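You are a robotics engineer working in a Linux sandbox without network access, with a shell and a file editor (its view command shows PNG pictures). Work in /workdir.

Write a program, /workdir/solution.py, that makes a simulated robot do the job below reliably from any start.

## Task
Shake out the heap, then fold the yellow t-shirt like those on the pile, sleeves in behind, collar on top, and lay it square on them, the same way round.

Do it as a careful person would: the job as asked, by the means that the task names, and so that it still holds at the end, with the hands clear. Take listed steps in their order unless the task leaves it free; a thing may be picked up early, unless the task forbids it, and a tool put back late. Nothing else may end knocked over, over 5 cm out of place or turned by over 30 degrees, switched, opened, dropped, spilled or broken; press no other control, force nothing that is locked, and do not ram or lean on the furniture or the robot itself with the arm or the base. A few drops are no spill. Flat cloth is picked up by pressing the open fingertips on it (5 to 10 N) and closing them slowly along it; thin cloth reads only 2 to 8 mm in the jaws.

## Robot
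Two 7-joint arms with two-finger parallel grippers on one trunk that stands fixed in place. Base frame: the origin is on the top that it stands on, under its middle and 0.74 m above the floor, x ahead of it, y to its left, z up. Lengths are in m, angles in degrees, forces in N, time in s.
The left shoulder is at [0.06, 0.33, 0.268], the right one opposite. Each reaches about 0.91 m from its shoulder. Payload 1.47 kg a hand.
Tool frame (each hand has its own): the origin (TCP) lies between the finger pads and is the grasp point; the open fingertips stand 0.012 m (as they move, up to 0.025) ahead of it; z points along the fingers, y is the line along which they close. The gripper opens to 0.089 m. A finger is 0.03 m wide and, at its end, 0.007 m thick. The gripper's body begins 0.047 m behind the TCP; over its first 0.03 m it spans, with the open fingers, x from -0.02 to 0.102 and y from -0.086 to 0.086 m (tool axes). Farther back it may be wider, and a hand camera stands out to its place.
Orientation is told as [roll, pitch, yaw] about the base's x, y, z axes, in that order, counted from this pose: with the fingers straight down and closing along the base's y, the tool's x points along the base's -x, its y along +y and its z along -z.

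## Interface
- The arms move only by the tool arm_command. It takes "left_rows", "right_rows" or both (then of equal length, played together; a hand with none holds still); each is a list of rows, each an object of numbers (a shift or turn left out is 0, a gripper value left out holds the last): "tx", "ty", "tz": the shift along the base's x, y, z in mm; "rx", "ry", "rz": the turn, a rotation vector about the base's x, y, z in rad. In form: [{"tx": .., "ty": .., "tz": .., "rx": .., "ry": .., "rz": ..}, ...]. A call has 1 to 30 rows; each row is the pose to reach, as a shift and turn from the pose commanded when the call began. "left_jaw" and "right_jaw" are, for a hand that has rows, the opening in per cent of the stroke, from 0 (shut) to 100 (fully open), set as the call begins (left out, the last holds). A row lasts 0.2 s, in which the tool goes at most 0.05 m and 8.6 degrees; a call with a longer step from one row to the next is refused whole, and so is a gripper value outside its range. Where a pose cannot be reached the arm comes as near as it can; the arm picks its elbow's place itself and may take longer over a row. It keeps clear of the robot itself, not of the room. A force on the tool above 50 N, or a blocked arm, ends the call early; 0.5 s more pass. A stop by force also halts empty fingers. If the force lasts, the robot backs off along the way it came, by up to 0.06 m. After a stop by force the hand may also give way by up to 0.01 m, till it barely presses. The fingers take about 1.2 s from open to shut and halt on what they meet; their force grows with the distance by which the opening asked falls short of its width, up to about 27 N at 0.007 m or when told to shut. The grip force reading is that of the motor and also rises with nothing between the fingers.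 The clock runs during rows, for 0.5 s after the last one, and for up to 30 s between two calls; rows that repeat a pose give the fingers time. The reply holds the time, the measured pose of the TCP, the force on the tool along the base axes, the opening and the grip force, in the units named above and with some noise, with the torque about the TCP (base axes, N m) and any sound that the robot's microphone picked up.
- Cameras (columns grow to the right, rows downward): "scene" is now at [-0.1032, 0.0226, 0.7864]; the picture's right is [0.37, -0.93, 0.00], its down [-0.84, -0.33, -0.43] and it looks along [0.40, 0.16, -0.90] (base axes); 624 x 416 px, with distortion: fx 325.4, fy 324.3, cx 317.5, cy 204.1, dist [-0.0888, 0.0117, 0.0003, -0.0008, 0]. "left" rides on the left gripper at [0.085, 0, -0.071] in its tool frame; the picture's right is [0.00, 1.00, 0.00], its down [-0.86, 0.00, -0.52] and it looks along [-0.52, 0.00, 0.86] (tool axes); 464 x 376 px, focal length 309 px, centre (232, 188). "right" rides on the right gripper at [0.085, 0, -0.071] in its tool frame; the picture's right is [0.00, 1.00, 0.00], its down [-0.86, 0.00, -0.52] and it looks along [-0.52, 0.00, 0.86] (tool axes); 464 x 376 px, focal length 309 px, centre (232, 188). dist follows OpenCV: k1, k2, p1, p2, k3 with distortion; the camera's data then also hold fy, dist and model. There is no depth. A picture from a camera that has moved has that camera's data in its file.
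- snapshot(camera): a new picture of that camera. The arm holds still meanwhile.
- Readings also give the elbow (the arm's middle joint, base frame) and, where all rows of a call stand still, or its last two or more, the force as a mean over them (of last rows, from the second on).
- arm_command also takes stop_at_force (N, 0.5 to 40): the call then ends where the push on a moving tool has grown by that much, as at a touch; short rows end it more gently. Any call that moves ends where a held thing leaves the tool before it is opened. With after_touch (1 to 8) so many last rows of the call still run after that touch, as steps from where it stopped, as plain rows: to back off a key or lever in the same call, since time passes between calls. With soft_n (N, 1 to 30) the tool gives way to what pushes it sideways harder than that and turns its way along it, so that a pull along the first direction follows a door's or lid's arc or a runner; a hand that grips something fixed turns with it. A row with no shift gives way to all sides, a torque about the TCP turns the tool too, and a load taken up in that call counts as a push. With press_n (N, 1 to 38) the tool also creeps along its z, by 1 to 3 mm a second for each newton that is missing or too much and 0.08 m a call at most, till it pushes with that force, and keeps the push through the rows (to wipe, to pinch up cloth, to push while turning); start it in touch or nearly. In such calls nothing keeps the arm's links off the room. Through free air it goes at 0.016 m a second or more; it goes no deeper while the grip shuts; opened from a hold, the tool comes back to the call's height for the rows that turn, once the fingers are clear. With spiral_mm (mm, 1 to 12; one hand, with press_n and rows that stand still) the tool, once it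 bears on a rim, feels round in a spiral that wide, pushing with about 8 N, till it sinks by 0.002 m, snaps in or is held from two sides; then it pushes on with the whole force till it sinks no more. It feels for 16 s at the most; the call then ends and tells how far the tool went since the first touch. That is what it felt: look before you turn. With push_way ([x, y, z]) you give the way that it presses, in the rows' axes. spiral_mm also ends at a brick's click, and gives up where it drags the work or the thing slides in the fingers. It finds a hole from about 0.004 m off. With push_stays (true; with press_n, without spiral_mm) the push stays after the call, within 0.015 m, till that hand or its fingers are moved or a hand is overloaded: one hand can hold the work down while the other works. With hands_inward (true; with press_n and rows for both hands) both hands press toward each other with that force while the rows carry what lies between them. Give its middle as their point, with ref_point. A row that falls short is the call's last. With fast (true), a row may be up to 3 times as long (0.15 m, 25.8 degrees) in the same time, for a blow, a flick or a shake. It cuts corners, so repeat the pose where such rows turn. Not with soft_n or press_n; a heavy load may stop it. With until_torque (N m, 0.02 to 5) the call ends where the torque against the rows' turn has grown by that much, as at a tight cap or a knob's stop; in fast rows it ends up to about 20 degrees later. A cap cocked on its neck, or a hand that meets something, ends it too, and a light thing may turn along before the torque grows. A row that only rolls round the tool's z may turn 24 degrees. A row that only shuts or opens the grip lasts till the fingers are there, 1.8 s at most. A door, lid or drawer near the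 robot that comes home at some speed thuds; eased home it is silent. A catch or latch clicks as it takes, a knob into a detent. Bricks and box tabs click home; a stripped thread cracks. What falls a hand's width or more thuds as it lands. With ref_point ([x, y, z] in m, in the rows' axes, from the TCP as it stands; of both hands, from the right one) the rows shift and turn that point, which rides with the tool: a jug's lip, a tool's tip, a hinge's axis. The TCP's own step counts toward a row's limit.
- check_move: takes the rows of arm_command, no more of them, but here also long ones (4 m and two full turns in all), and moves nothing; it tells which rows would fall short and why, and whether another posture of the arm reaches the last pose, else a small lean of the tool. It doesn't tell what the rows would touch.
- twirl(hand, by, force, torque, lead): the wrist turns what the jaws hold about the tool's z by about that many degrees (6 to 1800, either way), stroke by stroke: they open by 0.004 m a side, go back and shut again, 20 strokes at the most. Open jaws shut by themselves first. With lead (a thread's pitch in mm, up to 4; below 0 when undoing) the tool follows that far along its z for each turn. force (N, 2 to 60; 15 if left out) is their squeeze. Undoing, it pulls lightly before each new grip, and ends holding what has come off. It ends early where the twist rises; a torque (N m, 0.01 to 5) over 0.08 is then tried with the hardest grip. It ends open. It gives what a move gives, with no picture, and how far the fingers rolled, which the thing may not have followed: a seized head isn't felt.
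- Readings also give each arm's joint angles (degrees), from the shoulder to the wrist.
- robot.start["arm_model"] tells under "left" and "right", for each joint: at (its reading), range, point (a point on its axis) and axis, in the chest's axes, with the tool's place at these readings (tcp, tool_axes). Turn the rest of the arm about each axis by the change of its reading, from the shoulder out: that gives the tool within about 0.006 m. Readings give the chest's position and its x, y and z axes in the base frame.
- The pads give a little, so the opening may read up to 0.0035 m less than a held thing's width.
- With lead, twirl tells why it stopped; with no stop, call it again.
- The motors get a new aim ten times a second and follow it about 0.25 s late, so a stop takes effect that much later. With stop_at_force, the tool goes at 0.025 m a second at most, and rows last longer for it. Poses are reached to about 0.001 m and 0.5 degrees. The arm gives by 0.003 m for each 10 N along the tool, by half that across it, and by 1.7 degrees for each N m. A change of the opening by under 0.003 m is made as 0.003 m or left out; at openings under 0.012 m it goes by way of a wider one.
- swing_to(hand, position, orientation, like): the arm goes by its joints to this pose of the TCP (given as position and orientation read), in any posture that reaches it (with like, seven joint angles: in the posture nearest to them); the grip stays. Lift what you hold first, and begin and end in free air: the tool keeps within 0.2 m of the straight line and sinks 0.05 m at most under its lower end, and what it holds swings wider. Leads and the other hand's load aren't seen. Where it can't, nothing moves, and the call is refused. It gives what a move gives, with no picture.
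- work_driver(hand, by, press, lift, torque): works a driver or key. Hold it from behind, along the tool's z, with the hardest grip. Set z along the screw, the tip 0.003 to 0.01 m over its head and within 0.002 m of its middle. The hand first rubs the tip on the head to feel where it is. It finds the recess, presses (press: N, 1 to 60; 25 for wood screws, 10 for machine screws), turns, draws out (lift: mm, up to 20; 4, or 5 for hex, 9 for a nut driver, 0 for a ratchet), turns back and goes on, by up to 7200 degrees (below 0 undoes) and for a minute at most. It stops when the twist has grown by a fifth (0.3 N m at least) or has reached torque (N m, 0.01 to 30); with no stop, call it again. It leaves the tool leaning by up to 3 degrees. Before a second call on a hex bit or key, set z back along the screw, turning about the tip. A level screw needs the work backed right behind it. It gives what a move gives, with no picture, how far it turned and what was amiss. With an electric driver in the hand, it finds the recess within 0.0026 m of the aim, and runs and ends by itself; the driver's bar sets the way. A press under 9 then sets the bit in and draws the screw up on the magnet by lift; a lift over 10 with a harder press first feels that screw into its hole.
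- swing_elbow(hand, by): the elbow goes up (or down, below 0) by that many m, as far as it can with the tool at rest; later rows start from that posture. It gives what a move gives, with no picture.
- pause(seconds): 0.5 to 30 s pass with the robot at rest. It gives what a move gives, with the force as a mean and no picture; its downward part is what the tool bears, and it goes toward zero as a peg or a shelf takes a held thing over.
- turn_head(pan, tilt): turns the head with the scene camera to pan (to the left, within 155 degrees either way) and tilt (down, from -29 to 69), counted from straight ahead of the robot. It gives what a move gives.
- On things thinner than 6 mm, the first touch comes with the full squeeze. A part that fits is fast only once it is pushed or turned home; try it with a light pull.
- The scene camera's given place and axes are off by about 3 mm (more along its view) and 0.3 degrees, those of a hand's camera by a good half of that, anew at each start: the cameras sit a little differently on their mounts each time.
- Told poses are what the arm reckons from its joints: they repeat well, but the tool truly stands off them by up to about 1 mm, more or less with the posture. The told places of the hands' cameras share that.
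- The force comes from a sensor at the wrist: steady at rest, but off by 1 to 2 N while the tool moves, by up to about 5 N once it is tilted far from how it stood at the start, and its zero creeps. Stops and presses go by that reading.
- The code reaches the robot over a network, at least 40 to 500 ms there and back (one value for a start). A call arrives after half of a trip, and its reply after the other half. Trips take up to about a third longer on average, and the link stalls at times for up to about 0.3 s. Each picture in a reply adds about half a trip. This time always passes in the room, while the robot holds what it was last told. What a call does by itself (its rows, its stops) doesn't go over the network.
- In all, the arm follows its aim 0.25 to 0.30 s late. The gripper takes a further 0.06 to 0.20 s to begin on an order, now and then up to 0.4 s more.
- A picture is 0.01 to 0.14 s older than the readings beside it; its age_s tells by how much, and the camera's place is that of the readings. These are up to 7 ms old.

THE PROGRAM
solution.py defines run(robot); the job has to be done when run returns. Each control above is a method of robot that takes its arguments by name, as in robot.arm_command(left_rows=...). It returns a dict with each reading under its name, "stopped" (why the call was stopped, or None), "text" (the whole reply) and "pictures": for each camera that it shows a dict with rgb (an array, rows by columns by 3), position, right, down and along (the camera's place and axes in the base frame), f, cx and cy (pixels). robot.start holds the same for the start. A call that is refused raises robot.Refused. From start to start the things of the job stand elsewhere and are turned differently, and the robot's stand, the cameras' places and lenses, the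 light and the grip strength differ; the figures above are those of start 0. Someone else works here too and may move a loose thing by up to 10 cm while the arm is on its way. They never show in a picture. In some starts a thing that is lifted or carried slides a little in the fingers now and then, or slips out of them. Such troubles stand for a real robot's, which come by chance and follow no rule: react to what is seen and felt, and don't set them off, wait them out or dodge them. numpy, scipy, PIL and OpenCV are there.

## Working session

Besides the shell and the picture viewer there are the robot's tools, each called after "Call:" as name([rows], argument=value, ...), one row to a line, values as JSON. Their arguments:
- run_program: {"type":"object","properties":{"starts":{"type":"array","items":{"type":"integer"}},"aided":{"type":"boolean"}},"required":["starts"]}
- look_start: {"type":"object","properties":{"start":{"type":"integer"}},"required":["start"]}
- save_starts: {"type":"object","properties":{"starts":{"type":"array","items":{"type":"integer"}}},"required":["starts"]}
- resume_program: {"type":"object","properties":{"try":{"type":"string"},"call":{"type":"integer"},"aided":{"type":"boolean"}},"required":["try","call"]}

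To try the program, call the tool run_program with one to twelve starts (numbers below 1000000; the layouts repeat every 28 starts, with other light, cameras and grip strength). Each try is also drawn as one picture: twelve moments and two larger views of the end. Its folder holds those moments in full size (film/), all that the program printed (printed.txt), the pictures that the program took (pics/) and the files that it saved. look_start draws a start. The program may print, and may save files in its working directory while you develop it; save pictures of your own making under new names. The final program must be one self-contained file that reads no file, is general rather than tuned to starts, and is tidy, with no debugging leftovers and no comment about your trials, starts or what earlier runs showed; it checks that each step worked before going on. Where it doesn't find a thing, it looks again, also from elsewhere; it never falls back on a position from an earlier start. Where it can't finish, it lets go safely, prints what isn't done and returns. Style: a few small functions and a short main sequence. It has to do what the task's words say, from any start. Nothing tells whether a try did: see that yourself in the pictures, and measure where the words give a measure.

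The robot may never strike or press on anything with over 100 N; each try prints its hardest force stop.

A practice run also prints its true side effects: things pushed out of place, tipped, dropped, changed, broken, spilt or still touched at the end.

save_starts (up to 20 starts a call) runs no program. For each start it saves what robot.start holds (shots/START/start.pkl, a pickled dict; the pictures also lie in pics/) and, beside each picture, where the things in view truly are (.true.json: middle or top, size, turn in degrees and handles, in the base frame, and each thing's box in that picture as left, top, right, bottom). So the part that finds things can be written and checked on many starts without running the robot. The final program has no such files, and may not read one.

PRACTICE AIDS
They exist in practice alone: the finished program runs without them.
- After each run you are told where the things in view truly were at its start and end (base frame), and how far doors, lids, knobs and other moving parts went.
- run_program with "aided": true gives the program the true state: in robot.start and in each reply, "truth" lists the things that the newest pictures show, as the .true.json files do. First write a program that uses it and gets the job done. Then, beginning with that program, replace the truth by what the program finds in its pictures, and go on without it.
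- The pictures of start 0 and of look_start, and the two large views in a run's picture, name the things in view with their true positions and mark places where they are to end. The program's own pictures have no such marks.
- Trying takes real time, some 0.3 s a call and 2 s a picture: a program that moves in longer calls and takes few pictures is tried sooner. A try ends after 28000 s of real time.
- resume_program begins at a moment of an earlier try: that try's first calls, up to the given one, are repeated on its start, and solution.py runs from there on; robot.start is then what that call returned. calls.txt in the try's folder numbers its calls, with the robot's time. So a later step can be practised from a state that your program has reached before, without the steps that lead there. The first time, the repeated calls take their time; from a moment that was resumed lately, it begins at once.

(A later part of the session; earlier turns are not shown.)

```bash
cd /workdir; python3 tmp/looks.py runs/021_start{0,1,19,22}; for s in 0 1; do echo == $s; cut -c1-330 runs/021_start$s/log.txt | grep -v -E "fit_outline|find_seam|find_half -> None|find_flat -> None" | head -50; done
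```

```text
== 0
[11 24 r18] LOOK 0 area 0.21 pile [0.455, 0.179, 139.5] {'top_z': 0.073, 'lies_open': 0.2} [('red', [0.451, 0.178], 139), ('blue', [0.446, 0.191], 136), ('bamb', [0.449, 0.185], 138)]
[11 24 r23] choose_corners -> [{'left': [0.299, 0.13], 'right': [0.185, -0.012]}, False]
[11 24 r23] TAKE {'left': [0.299, 0.13, -38.824], 'right': [0.185, -0.012, 51.176]} 90
[19 43 r99] closed {'left': (0.0027, np.float64(0.004)), 'right': (0.0027, np.float64(0.005))}
[19 43 r99] after pinch l [0.3, 0.128, 0.004, 51.2, -0.296, 0.11] gap=0.0027 F=[-0.3, 0.5, 5.1] q=[-28, -8, 72, 160, 19, 24, 78] | r [0.187, -0.009, 0.005, -39.0, 0.111, 0.296] gap=0.0027 F=[0.2, 0.3, 7.0] q=[20, 3, 48, 155, -5, 23, 111] |
[22 55 r182] after pull_taut l [0.406, 0.212, 0.498, 70.501, 0.0, 0.0] gap=0.0027 F=[-0.5, -1.2, -0.6] q=[-26, -12, 35, 77, 8, 113, 82] | r [0.251, -0.214, 0.498, -19.47, 0.0, 0.0] gap=0.0027 F=[0.3, 1.3, -0.3] q=[23, -32, 4, 94, 2, 120, 47] |
[23 58 r207] plan_lay -> [[0.44, 0.03, 20.0], 1]
[24 65 r261] before let_go l [0.358, 0.24, 0.07, 110.484, 0.0, 0.0] gap=0.0027 F=[0.0, -1.0, -0.1] q=[-58, -62, 75, 153, 64, 71, 80] | r [0.512, -0.183, 0.058, 20.513, 0.0, 0.0] gap=0.0027 F=[-0.4, 1.4, 0.0] q=[36, 14, -18, 126, 6, 40, -6] |
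[34 86 r300] LOOK 1 area 0.48 pile [0.455, 0.179, 139.5] {'top_z': 0.081, 'lies_open': 0.52} [('red', [0.451, 0.178], 139), ('blue', [0.446, 0.191], 136), ('bamb', [0.449, 0.185], 138)]
[34 86 r302] choose_corners -> [{'left': [0.194, 0.048], 'right': [0.312, -0.211]}, np.True_]
[34 86 r302] TAKE {'left': [0.194, 0.048, 114.32], 'right': [0.312, -0.211, 114.32]} 90
[42 107 r382] closed {'left': (0.0031, np.float64(0.003)), 'right': (0.0023, np.float64(0.003))}
[42 107 r382] after pinch l [0.196, 0.045, 0.003, 24.299, 0.511, -0.647] gap=0.0031 F=[1.2, -2.5, 6.0] q=[-2, -7, 70, 161, 17, 22, 77] | r [0.313, -0.21, 0.003, 24.4, -0.174, 0.141] gap=0.0023 F=[-1.4, 0.5, 10.4] q=[92, -26, -79, 164, -52, 33, 37] |
[45 114 r422] after pull_taut l [0.28, 0.137, 0.498, 19.899, 0.0, 0.0] gap=0.0027 F=[0.6, -1.7, -0.1] q=[6, -25, 21, 88, 9, 115, 49] | r [0.377, -0.134, 0.498, 19.9, 0.0, 0.0] gap=0.0023 F=[-0.6, 1.7, -0.2] q=[98, -15, -50, 75, -13, 114, 24] |
[46 117 r435] plan_lay -> [[0.39, 0.14, 60.0], 1]
[47 123 r465] before let_go l [0.258, 0.199, 0.07, 60.123, 0.0, 0.0] gap=0.0027 F=[1.7, -1.3, 0.2] q=[1, -43, 40, 171, 34, 51, 69] | r [0.507, 0.055, 0.07, 60.125, 0.0, 0.0] gap=0.0023 F=[-1.3, 1.3, -0.2] q=[171, -58, -110, 93, -57, 72, 12] |
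[51 129 r480]   TEXT arm_command ['right hand out of reach, approached as far as the arm can: row 1 (row 1: joint 1 at its end (1 is at the shoulder); short by 0.025 m and 0.0 degrees)']
[51 129 r480] SETBACK ('a move of the arms fell short',) ['shake_out:698', 'lay:594', 'g:886', 'let_go:576', 'move:227', 'play:209']
[51 129 r480] before put_down l [0.275, 0.23, 0.135, 60.3, -0.037, 0.136] gap=0.0889 F=[0.2, 0.1, 0.0] q=[-5, -52, 30, 165, 25, 65, 64] | r [0.526, 0.083, 0.109, 59.8, 0.137, 0.036] gap=0.0889 F=[0.0, 0.1, 0.1] q=[175, -72, -93, 80, -72, 90, 15] |
[56 139 r486]   TEXT arm_command ['right hand out of reach, approached as far as the arm can: row 1 (row 1: joint 1 at its end (1 is at the shoulder); short by 0.015 m and 0.0 degrees)']
[56 139 r486] SETBACK ('a move of the arms fell short',) ['run:922', 'run:847', 'g:886', 'put_down:604', 'move:227', 'play:209']
[56 139 r486] Traceback (most recent call last):
  File "solution.py", line 842, in run
    held = shake_out(arms, site, shirt, held, 1)
  File "solution.py", line 698, in shake_out
    lay(arms, site, pose, sense, hang)
    ~~~^^^^^^^^^^^^^^^^^^^^^^^^^^^^^^^
  File "solution.py", line 594, in lay
    let_go(arms, sense * unit(pose[2]))
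    ~~~~~~^^^^^^^^^^^^^^^^^^^^^^^^^^^^^
  File "solution.py", line 886, in g
    r = f(*a, **k)
  File "solution.py", line 576, in let_go
    arms.move({hand: [*arms.way[hand][:2], HOVER] for hand in HANDS}, jaw=100)
    ~~~~~~~~~^^^^^^^^^^^^^^^^^^^^^^^^^^^^^^^^^^^^^^^^^^^^^^^^^^^^^^^^^^^^^^^^^
  File "solution.py", line 227, in move
    self.play(rows, **options)
    ~~~~~~~~~^^^^^^^^^^^^^^^^^
  File "solution.py", line 209, in play
    raise Setback("a move of the arms fell short")
<run_path>.Setback: a move of the arms fell short

During handling of the above exception, another exception occurred:

Traceback (most recent call last):
  File "solution.py", line 922, in run
    try: _run(SPY)
         ~~~~^^^^^
  File "solution.py", line 847, in run
    put_down(arms, site)
== 1
[11 23 r19] LOOK 0 area 0.21 pile [0.5, 0.095, 134.5] {'top_z': 0.073, 'lies_open': 0.21} [('red', [0.495, 0.1], 134), ('blue', [0.495, 0.114], 131), ('bamb', [0.493, 0.107], 132)]
[11 23 r23] choose_corners -> [{'left': [0.291, 0.125], 'right': [0.242, -0.059]}, False]
[11 23 r23] TAKE {'left': [0.291, 0.125, 75.325], 'right': [0.242, -0.059, 75.325]} 90
[19 41 r105] closed {'left': (0.0036, np.float64(0.004)), 'right': (0.0025, np.float64(0.003))}
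[19 41 r105] after pinch l [0.292, 0.124, 0.004, -14.8, -0.077, -0.29] gap=0.0036 F=[0.1, -0.4, 4.7] q=[-20, -8, 66, 161, 20, 23, 13] | r [0.243, -0.058, 0.003, -14.6, 0.025, 0.097] gap=0.0025 F=[-1.6, -0.1, 8.9] q=[-6, -1, 62, 158, 3, 22, 68] |
[22 51 r169] after pull_taut l [0.385, 0.21, 0.498, -14.4, 0.0, 0.0] gap=0.0036 F=[-0.2, -1.4, -0.3] q=[-16, -16, 26, 81, 8, 113, -2] | r [0.274, -0.211, 0.498, -14.6, 0.0, 0.0] gap=0.0025 F=[0.1, 1.3, -0.3] q=[5, -32, 12, 94, 7, 117, 33] |
[23 54 r190] plan_lay -> [[0.48, 0.15, -20.0], 1]
[24 60 r253] before let_go l [0.545, 0.358, 0.07, -19.631, 0.0, 0.0] gap=0.0036 F=[-0.2, -1.5, 0.0] q=[-13, 14, 9, 124, -3, 43, -21] | r [0.396, -0.051, 0.07, -19.831, 0.0, 0.0] gap=0.0025 F=[0.3, 1.0, -0.1] q=[-13, 10, 52, 134, -12, 41, 69] |
[34 78 r283] LOOK 1 area 0.59 pile [0.5, 0.095, 134.5] {'top_z': 0.068, 'lies_open': 0.58} [('red', [0.495, 0.1], 134), ('blue', [0.495, 0.114], 131), ('bamb', [0.493, 0.107], 132)]
[34 78 r286] choose_corners -> [{'left': [0.284, 0.329], 'right': [0.212, 0.048]}, np.True_]
[34 78 r286] TAKE {'left': [0.284, 0.329, 75.674], 'right': [0.212, 0.048, 75.674]} 90
[42 99 r358] closed {'left': (0.004, np.float64(0.004)), 'right': (0.0029, np.float64(0.003))}
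[42 99 r358] after pinch l [0.285, 0.329, 0.004, -14.191, -1.795, -0.165] gap=0.0040 F=[0.2, -1.5, 6.7] q=[32, -23, -43, 175, -34, 29, 8] | r [0.214, 0.052, 0.003, -14.099, 0.389, 0.727] gap=0.0029 F=[0.1, 1.0, 8.2] q=[63, 11, 5, 142, -2, 26, 84] |
[45 105 r397] after pull_taut l [0.364, 0.141, 0.496, -14.299, 0.0, 0.0] gap=0.0040 F=[-0.2, -1.8, -0.6] q=[46, -12, -11, 79, -2, 112, 20] | r [0.292, -0.145, 0.496, -14.198, 0.0, 0.0] gap=0.0029 F=[0.3, 1.1, -0.5] q=[52, -23, -9, 89, -4, 114, 57] |
[46 108 r416] plan_lay -> [[0.48, 0.11, 15.0], 1]
[47 114 r445] before let_go l [0.427, 0.248, 0.07, 14.862, 0.0, 0.0] gap=0.0040 F=[0.4, -1.7, -0.3] q=[34, -5, -22, 147, -3, 38, 30] | r [0.503, -0.036, 0.07, 14.963, 0.0, 0.0] gap=0.0029 F=[-0.8, 1.2, -0.2] q=[52, 22, -20, 112, 10, 47, 12] |
[57 133 r479] LOOK 2 area 0.85 pile [0.5, 0.095, 134.5] {'top_z': 0.079, 'lies_open': 0.82} [('red', [0.495, 0.1], 134), ('blue', [0.495, 0.114], 131), ('bamb', [0.493, 0.107], 132)]
[57 133 r480] find_flat -> [0.335, 0.076, 193.0]
[57 133 r480] middle_pinches -> [{'left': [0.304, 0.208, 193.0], 'right': [0.365, -0.055, 193.0]}, 0.0]
[57 133 r480] middle_pinches -> [{'left': [0.304, 0.208, 193.0], 'right': [0.365, -0.055, 193.0]}, 0.0]
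[57 133 r480] plan_lay -> [[0.34, 0.1, -35.0], 1.0]
[57 133 r480] TAKE {'left': [0.304, 0.208, 193.0], 'right': [0.365, -0.055, 193.0]} 55.0
[65 152 r558] closed {'left': (0.0036, np.float64(0.004)), 'right': (0.004, np.float64(0.003))}
[65 152 r558] after pinch l [0.316, 0.201, 0.004, 102.908, 1.176, -0.654] gap=0.0036 F=[-1.0, -2.3, 12.9] q=[-40, -24, 79, 164, 51, 30, 94] | r [0.367, -0.054, 0.003, 103.099, 0.419, 0.406] gap=0.0040 F=[-0.4, 0.6, 6.9] q=[40, 12, 2, 141, -1, 26, -61] |
[66 155 r581] SETBACK ('a move of the arms fell short',) ['run:922', 'run:840', 'fold_in_half:763', 'carry:249', 'move:227', 'play:209']
[66 155 r581] before put_down l [0.304, 0.208, 0.307, 102.806, -1.055, 0.581] gap=0.0036 F=[0.4, -0.2, -0.4] q=[-28, -51, 33, 132, 24, 95, 99] | r [0.365, -0.055, 0.311, 103.099, -0.127, -0.338] gap=0.0040 F=[-0.4, -0.4, -0.7] q=[38, -13, 3, 113, 1, 80, -62] |
[77 182 r667] LOOK 3 area 0.16 pile [0.5, 0.095, 134.5] {'top_z': 0.103, 'lies_open': 0.16} [('red', [0.495, 0.1], 134), ('blue', [0.495, 0.114], 131), ('bamb', [0.493, 0.107], 132)]
[77 182 r669] SETBACK ('the shirt shows no two corners',) ['<module>:74', 'run:922', 'run:842', 'shake_out:681', 'g:886', 'choose_corners:668']
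[77 182 r669] before put_down l [0.18, 0.68, 0.301, 70.3, 0.282, -0.101] gap=0.0887 F=[0.4, -0.2, 0.0] q=[-69, -21, -2, 122, 0, 79, 0] | r [0.18, -0.68, 0.3, -70.1, 0.248, 0.196] gap=0.0883 F=[-0.2, -0.4, -0.5] q=[-69, -21, -2, 122, -1, 79, 0] |
[87 200 r685] LOOK 4 area 0.16 pile [0.5, 0.095, 134.5] {'top_z': 0.103, 'lies_open': 0.16} [('red', [0.495, 0.1], 134), ('blue', [0.495, 0.114], 131), ('bamb', [0.493, 0.107], 132)]
[87 200 r687] SETBACK ('the shirt shows no two corners',) ['<module>:74', 'run:922', 'run:842', 'shake_out:681', 'g:886', 'choose_corners:668']
[87 200 r687] before put_down l [0.18, 0.681, 0.3, 70.2, 0.026, -0.222] gap=0.0887 F=[0.4, -0.2, 0.1] q=[-69, -21, -2, 122, -1, 79, 0] | r [0.18, -0.68, 0.3, -70.0, 0.154, 0.162] gap=0.0883 F=[-0.2, -0.5, -0.5] q=[-68, -21, -3, 122, -1, 79, 0] |
[97 218 r708] LOOK 5 area 0.16 pile [0.5, 0.095, 134.5] {'top_z': 0.103, 'lies_open': 0.16} [('red', [0.495, 0.1], 134), ('blue', [0.495, 0.114], 131), ('bamb', [0.493, 0.107], 132)]
[97 218 r710] SETBACK ('the shirt shows no two corners',) ['<module>:74', 'run:922', 'run:842', 'shake_out:681', 'g:886', 'choose_corners:668']
[97 218 r710] before put_down l [0.181, 0.68, 0.3, 70.0, -0.154, 0.162] gap=0.0887 F=[0.5, -0.3, 0.0] q=[-69, -21, -1, 122, -1, 79, 0] | r [0.18, -0.681, 0.3, -70.0, 0.154, 0.162] gap=0.0883 F=[-0.4, -0.7, -0.4] q=[-67, -21, -3, 122, -1, 79, 0] |
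[107 237 r732] LOOK 6 area 0.16 pile [0.5, 0.095, 134.5] {'top_z': 0.103, 'lies_open': 0.16} [('red', [0.495, 0.1], 134), ('blue', [0.495, 0.114], 131), ('bamb', [0.493, 0.107], 132)]
[107 237 r734] SETBACK ('the shirt shows no two corners',) ['<module>:74', 'run:922', 'run:842', 'shake_out:681', 'g:886', 'choose_corners:668']
[107 237 r734] before put_down l [0.18, 0.68, 0.3, 70.1, -0.068, -0.188] gap=0.0887 F=[0.4, -0.2, -0.1] q=[-69, -21, -2, 122, -1, 79, 0] | r [0.18, -0.68, 0.3, -70.0, 0.154, 0.162] gap=0.0883 F=[-0.2, -0.6, -0.4] q=[-67, -21, -4, 122, -1, 79, 0] |
```

View /workdir/tmp/a.png

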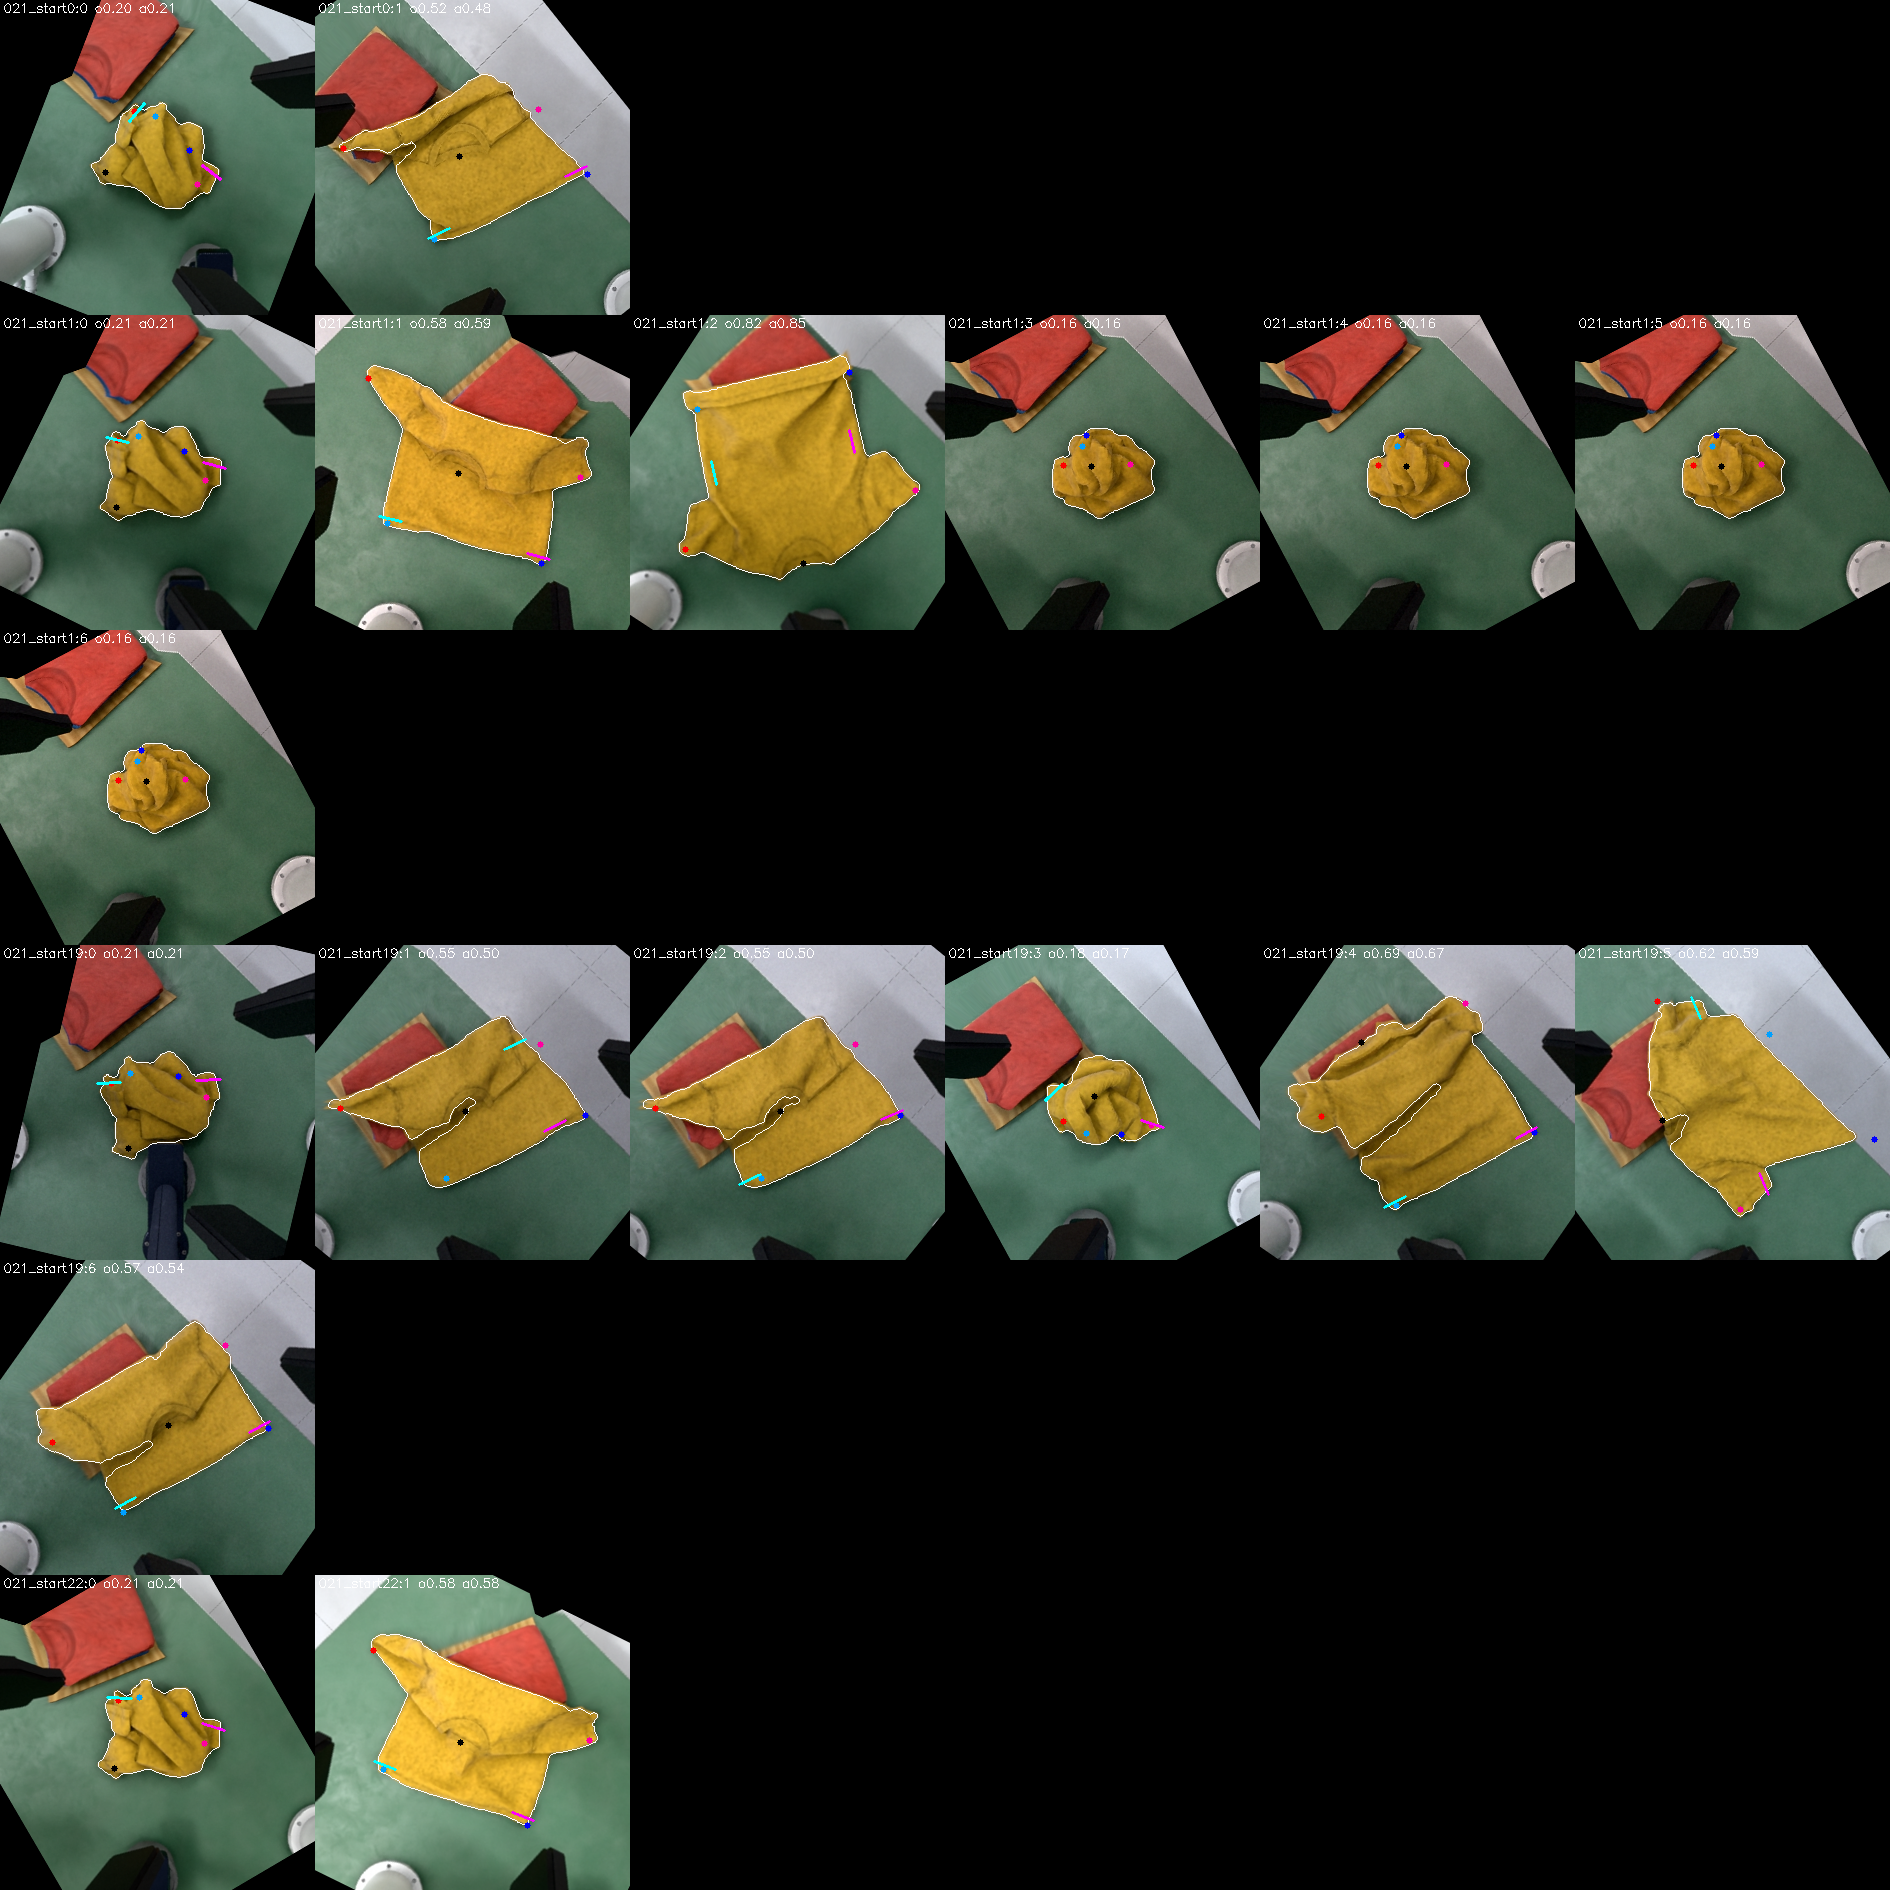

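```bash
cd /workdir; python3 tmp/packets.py '021_*'; cp tmp/a.png tmp/b.png; python3 tmp/looks.py runs/021_start{17,26,13,25}; python3 -c "
import cv2,numpy as np
a=cv2.imread('tmp/a.png'); b=cv2.imread('tmp/b.png'); w=max(a.shape[1],b.shape[1])
p=lambda i:np.pad(i,((0,0),(0,w-i.shape[1]),(0,0)))
cv2.imwrite('tmp/a.png',np.vstack([p(a),p(b)]))"; grep -E "SETBACK|TEXT|REFUSED|plan_lay" runs/021_start19/log.txt | cut -c1-300
```

```text
[23 50 r155] plan_lay -> [[0.43, 0.06, 25.0], 1]
[40 83 r257] REFUSED swing_to {'hand': 'right', 'position': [0.285, -0.153, 0.184], 'orientation': [0.0, 0.0, -154.0], 'like': [38.127, 0.0, 0.0, 100.0, 0.0, 80.0, 12.127]} it found no way there; nothing moved
[41 87 r260] SETBACK ('the hands cannot get to the cloth',) ['run:922', 'run:838', 'fold_onto_pile:794', 'take:915', 'take:544', 'hover_over:524']
[60 122 r391] SETBACK ('a move of the arms fell short',) ['run:922', 'run:842', 'shake_out:686', 'carry:249', 'move:227', 'play:209']
[83 181 r647] plan_lay -> [[0.43, 0.09, 30.0], 1]
[106 234 r843] plan_lay -> [[0.38, -0.21, -70.0], 1]
[130 296 r1067] plan_lay -> [[0.43, 0.09, 30.0], 1]
[153 350 r1249] plan_lay -> [[0.63, 0.02, -25.0], 1]
```

View /workdir/tmp/a.png

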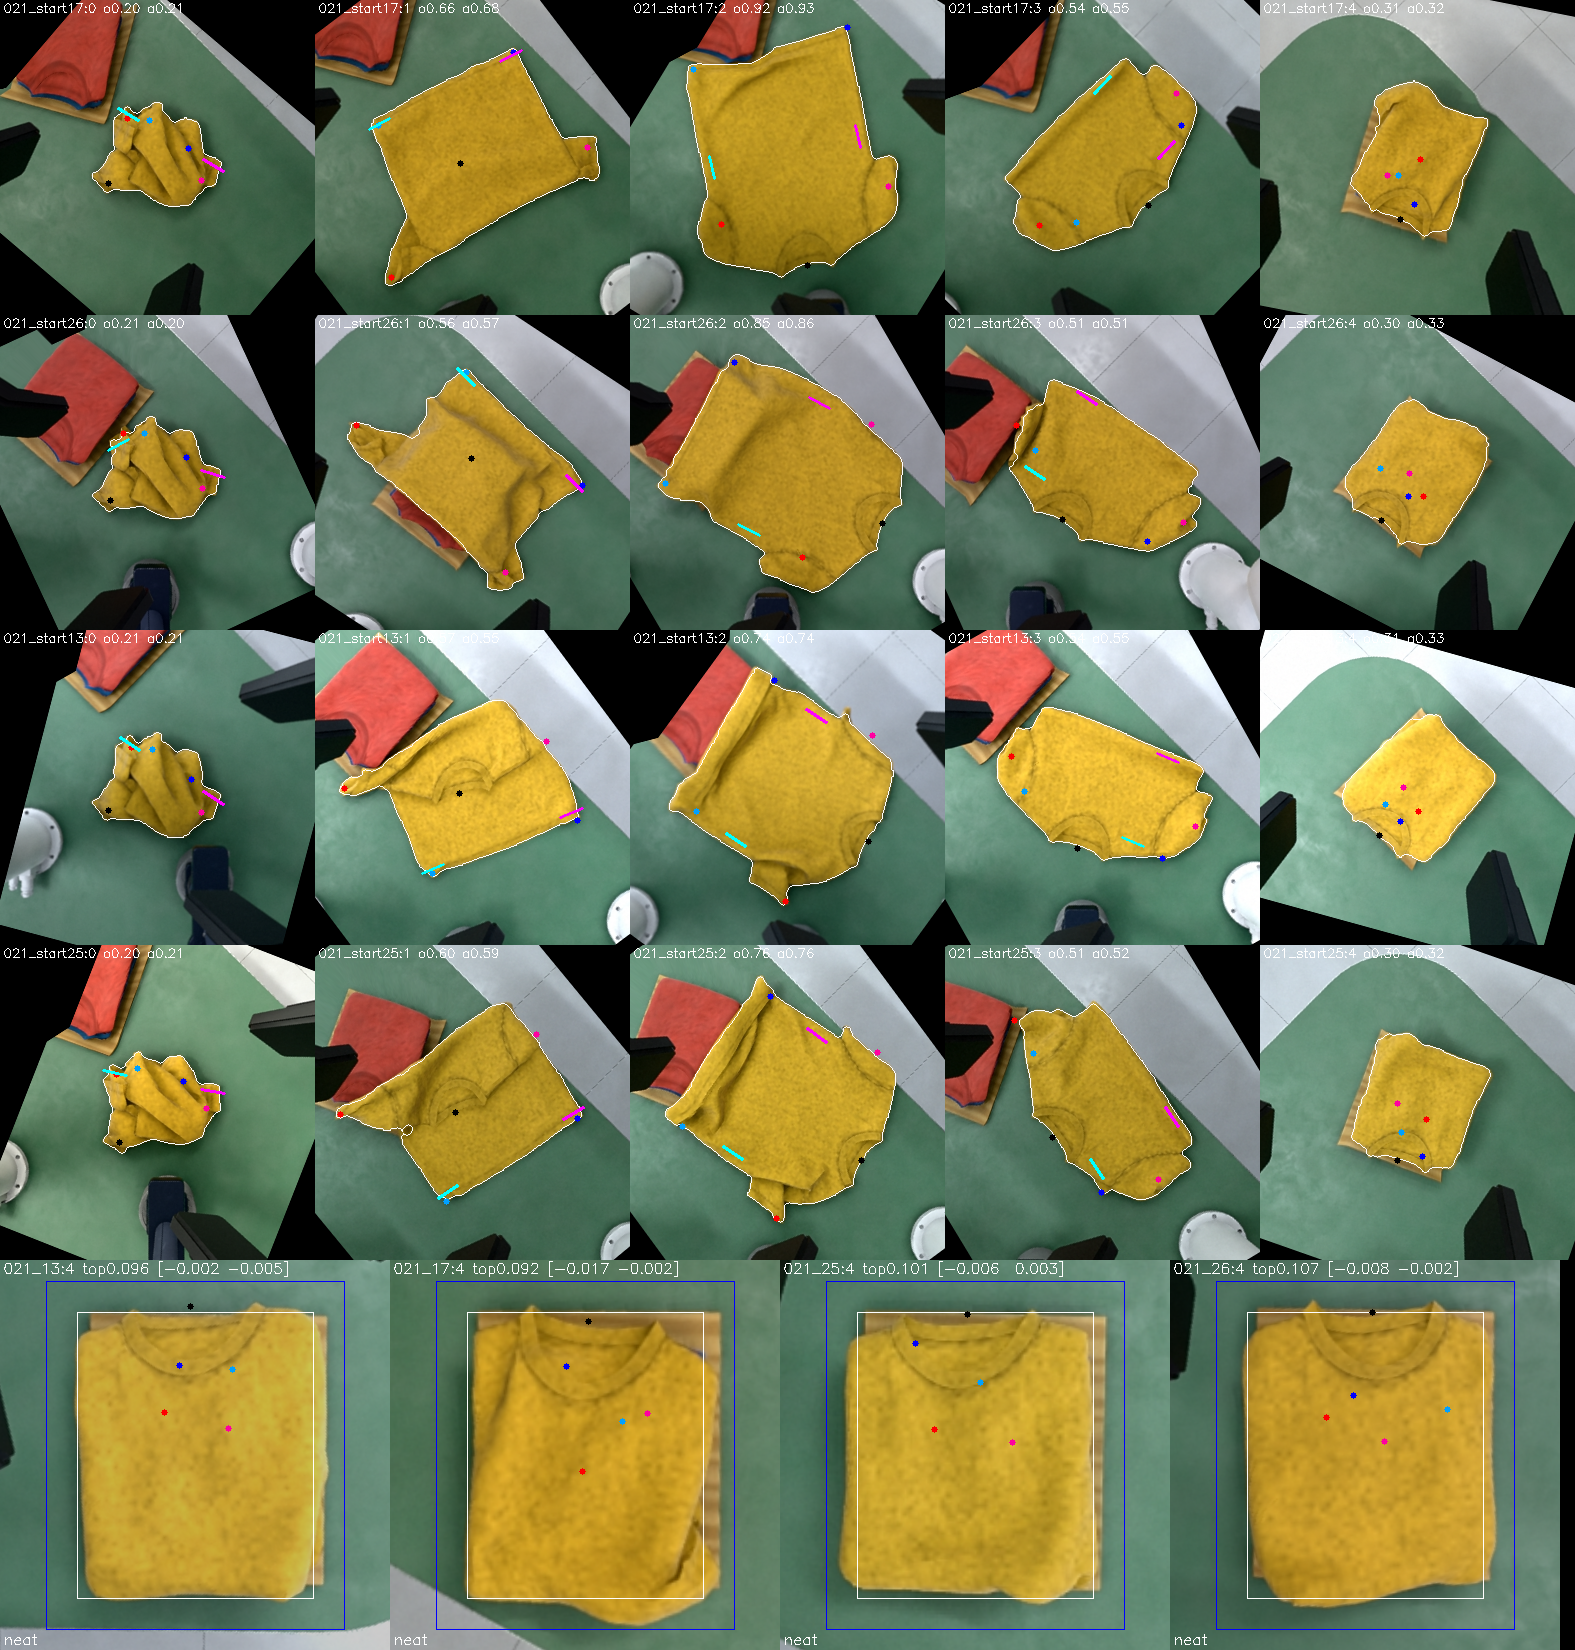

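```bash
cd /workdir; cut -c1-330 runs/021_start17/log.txt | grep -v -E "fit_outline|find_seam|find_half -> None|find_flat -> None" | tail -14;  echo; cut -c1-330 runs/021_start25/log.txt | grep -v -E "fit_outline|find_seam|find_half -> None|find_flat -> None" | tail -9; ls runs/021_start17/film; grep -E "before put_down|after pinch" runs/021_start19/log.txt | cut -c1-330 | head -4
```

```text
[57 124 r430] TAKE {'left': [0.285, 0.215, 192.0], 'right': [0.344, -0.061, 192.0]} 135.0
[65 143 r491] closed {'left': (0.004, np.float64(0.004)), 'right': (0.004, np.float64(0.003))}
[65 143 r491] after pinch l [0.287, 0.213, 0.004, -78.1, 0.118, -0.077] gap=0.0040 F=[0.0, 0.1, 7.8] q=[80, -24, -66, 169, -49, 30, -18] | r [0.345, -0.061, 0.003, -77.8, 0.055, 0.217] gap=0.0040 F=[-1.6, -0.5, 9.1] q=[32, 9, 11, 145, -4, 26, 124] |
[68 149 r520] after pull_taut l [0.284, 0.22, 0.311, -78.2, 0.0, 0.0] gap=0.0040 F=[-0.1, -0.3, -0.8] q=[75, -54, -28, 135, -22, 96, -23] | r [0.344, -0.065, 0.311, -77.9, 0.0, 0.0] gap=0.0040 F=[0.0, 0.4, -0.1] q=[30, -18, 11, 117, 3, 81, 118] |
[69 153 r545] before let_go l [0.317, 0.143, 0.01, -45.046, 0.0, 0.0] gap=0.0040 F=[0.0, -0.4, -0.4] q=[62, -4, -28, 160, -5, 24, -5] | r [0.523, -0.063, 0.01, -44.747, 0.0, 0.0] gap=0.0040 F=[-0.2, 0.4, 0.4] q=[34, 28, -4, 113, 3, 39, 73] |
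[79 172 r581] LOOK 3 area 0.55 pile [0.622, 0.205, 166.0] {'top_z': 0.027, 'lies_open': 0.54} [('red', [0.616, 0.203], 166), ('blue', [0.611, 0.215], 164), ('bamb', [0.611, 0.208], 165)]
[79 172 r582] find_half -> [0.457, 0.074, 224.5]
[82 176 r587] TAKE {'left': [0.512, 0.001, 314.5], 'right': [0.389, -0.121, 314.5]} -13.0
[90 191 r643] closed {'left': (0.0044, np.float64(0.006)), 'right': (0.0048, np.float64(0.005))}
[95 201 r709] closed {'left': (0.0068, np.float64(0.006))}
[95 201 r709] after pinch l [0.504, 0.0, 0.006, 44.5, 0.421, -0.428] gap=0.0068 F=[0.2, -0.8, 7.6] q=[36, 31, 0, 109, 0, 39, 81] | r [0.392, -0.119, 0.005, 44.4, 0.356, 0.208] gap=0.0048 F=[-0.4, 0.0, 8.2] q=[31, 9, 1, 146, 0, 25, -12] |
[98 214 r798] before let_go l [0.695, 0.116, 0.068, -15.131, 0.683, -14.649] gap=0.0064 F=[-0.8, 2.2, 3.4] q=[13, 44, 1, 79, 16, 54, -10] | r [0.535, 0.152, 0.068, -15.231, -0.683, 14.649] gap=0.0044 F=[1.2, 0.0, 0.7] q=[34, 42, 11, 85, 7, 45, 52] |
[108 234 r854] LOOK 4 area 0.32 pile [0.622, 0.204, 167.0] {'top_z': 0.092, 'lies_open': 0.31} [('red', [0.617, 0.197], 164), ('blue', [0.612, 0.211], 163), ('bamb', [0.611, 0.204], 164)]
[108 234 r854] is_neat -> True

[70 164 r645] before let_go l [0.476, -0.089, 0.01, -144.714, 0.0, 0.0] gap=0.0043 F=[-0.2, 0.0, 0.9] q=[40, 37, 6, 98, -6, 45, -96] | r [0.244, -0.251, 0.01, 35.087, 0.0, 0.0] gap=0.0041 F=[-0.3, 0.5, 1.0] q=[-12, -26, 45, 173, 30, 40, -33] |
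[80 184 r686] LOOK 3 area 0.52 pile [0.447, 0.164, 162.0] {'top_z': 0.03, 'lies_open': 0.51} [('red', [0.442, 0.168], 161), ('blue', [0.436, 0.181], 158), ('bamb', [0.436, 0.174], 160)]
[80 184 r687] find_half -> [0.385, -0.212, 125.0]
[83 190 r695] TAKE {'left': [0.204, -0.113, 215.0], 'right': [0.303, -0.255, 215.0]} 162.0
[91 205 r755] closed {'left': (0.0067, np.float64(0.006)), 'right': (0.0048, np.float64(0.006))}
[91 205 r755] after pinch l [0.205, -0.117, 0.006, -54.8, 0.346, -0.49] gap=0.0067 F=[-0.4, -1.3, 7.0] q=[55, 20, 16, 129, -11, 31, 25] | r [0.305, -0.254, 0.006, -54.9, -0.0, 0.0] gap=0.0048 F=[-0.2, -0.2, 7.6] q=[-24, -19, 52, 170, 36, 26, 48] |
[94 217 r839] before let_go l [0.348, 0.123, 0.068, -18.868, 1.903, -0.618] gap=0.0065 F=[0.3, 0.4, 1.0] q=[35, -9, 1, 153, -1, 34, 17] | r [0.509, 0.07, 0.068, -18.968, -1.903, 0.618] gap=0.0041 F=[-0.5, 1.2, 2.3] q=[3, 47, 51, 91, -37, 62, 82] |
[104 237 r875] LOOK 4 area 0.32 pile [0.449, 0.164, 162.0] {'top_z': 0.101, 'lies_open': 0.3} [('red', [0.442, 0.168], 161), ('blue', [0.436, 0.181], 158), ('bamb', [0.436, 0.174], 160)]
[104 237 r875] is_neat -> True
00_0s.png
01_14s.png
02_36s.png
03_58s.png
04_69s.png
05_84s.png
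06_113s.png
07_132s.png
08_153s.png
09_174s.png
10_205s.png
11_234s.png
[19 36 r76] after pinch l [0.172, 0.109, 0.003, 1.6, 0.011, -0.4] gap=0.0031 F=[1.0, -1.2, 7.6] q=[24, -20, 51, 172, 38, 26, 39] | r [0.177, -0.076, 0.006, 1.699, -0.312, 0.391] gap=0.0028 F=[0.6, -0.3, 9.2] q=[2, -23, 74, 164, 48, 31, 30] |
[41 87 r260] before put_down l [0.179, 0.68, 0.3, 70.1, 0.034, 0.094] gap=0.0887 F=[0.0, 0.0, 0.0] q=[-69, -21, -2, 122, -1, 79, 0] | r [0.18, -0.68, 0.3, -70.199, 0.29, -0.215] gap=0.0887 F=[-0.3, 0.0, 0.3] q=[-68, -22, -2, 122, -1, 79, 0] |
[59 118 r359] after pinch l [0.185, 0.072, 0.004, 24.599, 0.398, -0.148] gap=0.0028 F=[0.2, 0.2, 8.8] q=[7, -15, 66, 165, 33, 25, 66] | r [0.315, -0.19, 0.004, 24.703, 1.056, 0.816] gap=0.0037 F=[-1.0, 0.1, 7.8] q=[-41, -26, 82, 162, 54, 32, -34] |
[60 122 r391] before put_down l [0.279, 0.14, 0.498, 17.999, -0.283, 0.224] gap=0.0025 F=[0.3, -1.2, -0.3] q=[7, -25, 20, 88, 9, 116, 47] | r [0.371, -0.144, 0.493, 17.902, -1.271, -0.621] gap=0.0037 F=[-0.6, 1.1, -0.2] q=[-47, -21, 53, 76, 18, 117, -5] |
```

View /workdir/runs/021_start17/film.png

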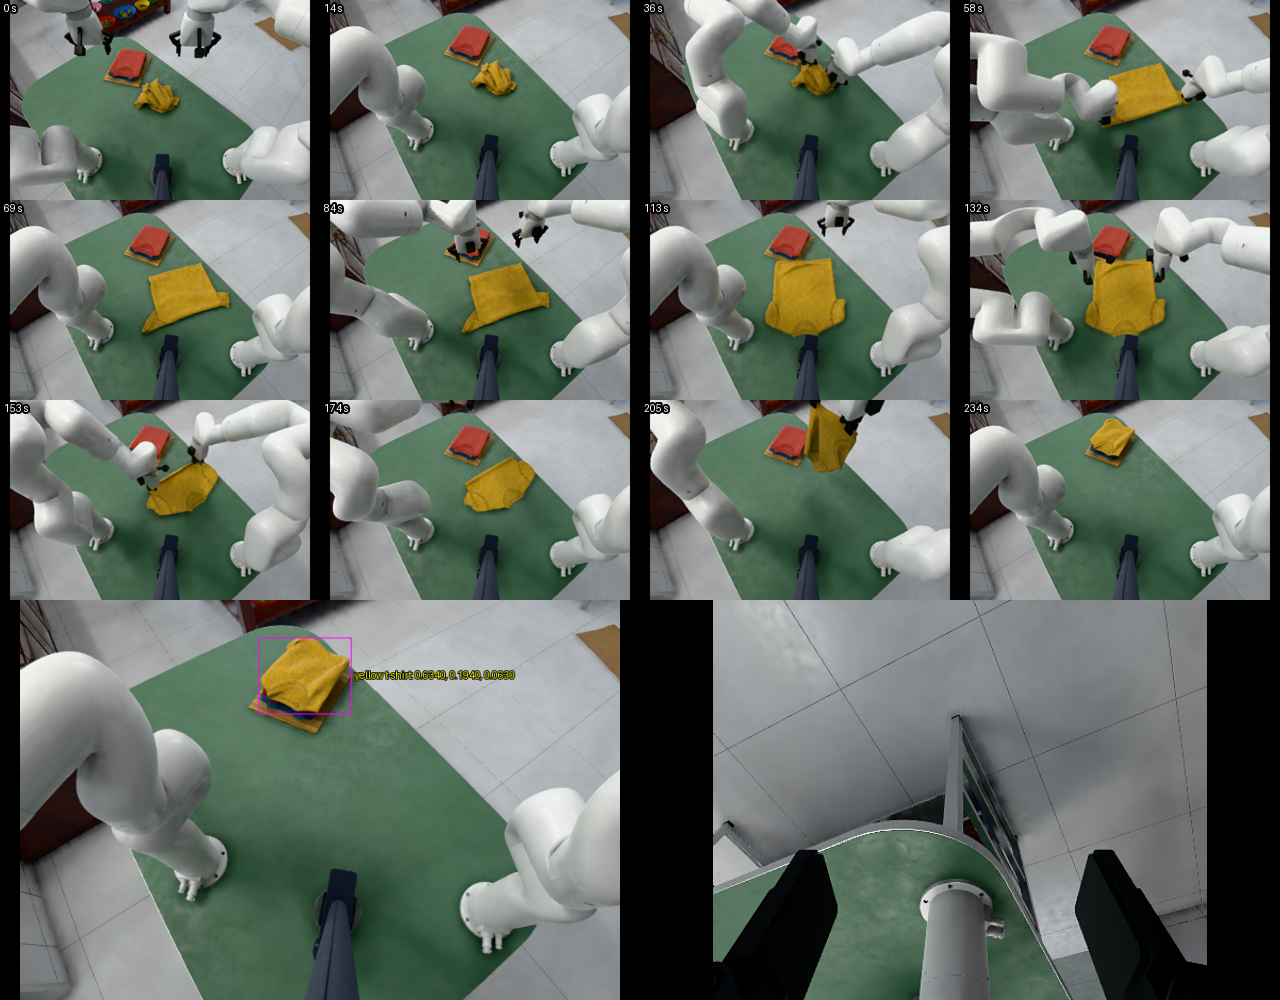

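```bash
cd /workdir; cat tmp/draw_lay.py | head -30; timeout 550 python3 tmp/t_plan.py
```

```text
import json,cv2,numpy as np
L=json.load(open('/workdir/tmp/layouts.json'))
S=230
def px(p): p=np.atleast_2d(p); return np.stack([(0.75-p[:,1])*S,(0.85-p[:,0])*S],-1).round().astype(np.int32)
def R(a): return np.array([[np.cos(a),-np.sin(a)],[np.sin(a),np.cos(a)]])
def table(l):
    cx,cy,a=l['table']; r=0.175; P=[]
    for k,(sx,sy) in enumerate([(1,1),(-1,1),(-1,-1),(1,-1)]):
        for t in np.linspace(0,np.pi/2,10)+k*np.pi/2: P.append([sx*(0.6-r)+r*np.cos(t),sy*(0.4-r)+r*np.sin(t)])
    return np.array(P)@R(a).T+[cx,cy]
def rect(c,yaw,w,h): return np.array([[w,h],[-w,h],[-w,-h],[w,-h]])/2@R(np.radians(yaw)).T+c
def base(k):
    l=L[str(k)]; im=np.full((int(1.2*S),int(1.5*S),3),230,np.uint8)
    cv2.fillPoly(im,[px(table(l))],(120,160,110))
    cv2.fillPoly(im,[px(rect(l['board'][:2],l['board'][2],0.22,0.25))],(90,160,200))
    cv2.fillPoly(im,[px(rect(l['pile'][:2],l['pile'][2],0.189,0.229))],(70,70,220))
    a=np.radians(l['pile'][2]+90); c=np.array(l['pile'][:2])+0.1*np.array([np.cos(a),np.sin(a)])
    cv2.circle(im,tuple(px(c)[0].tolist()),6,(0,0,90),-1)
    for p,r in(((0.06,0.33),0.066),((0.06,-0.33),0.066),((0,0),0.05)): cv2.circle(im,tuple(px(p)[0].tolist()),int(r*S),(60,60,60),-1)
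    cv2.putText(im,str(k),(5,20),0,0.6,(0,0,0),2)
    return im
if __name__=='__main__':
    ims=[]
    for k in range(28):
        im=base(k); cv2.circle(im,tuple(px(L[str(k)]['heap'])[0].tolist()),int(0.11*S),(0,200,240),2); ims.append(im)
    ims+=[ims[0]*0]*2
    cv2.imwrite('/workdir/tmp/a.png',np.vstack([np.hstack(ims[i:i+6]) for i in range(0,30,6)]))
```

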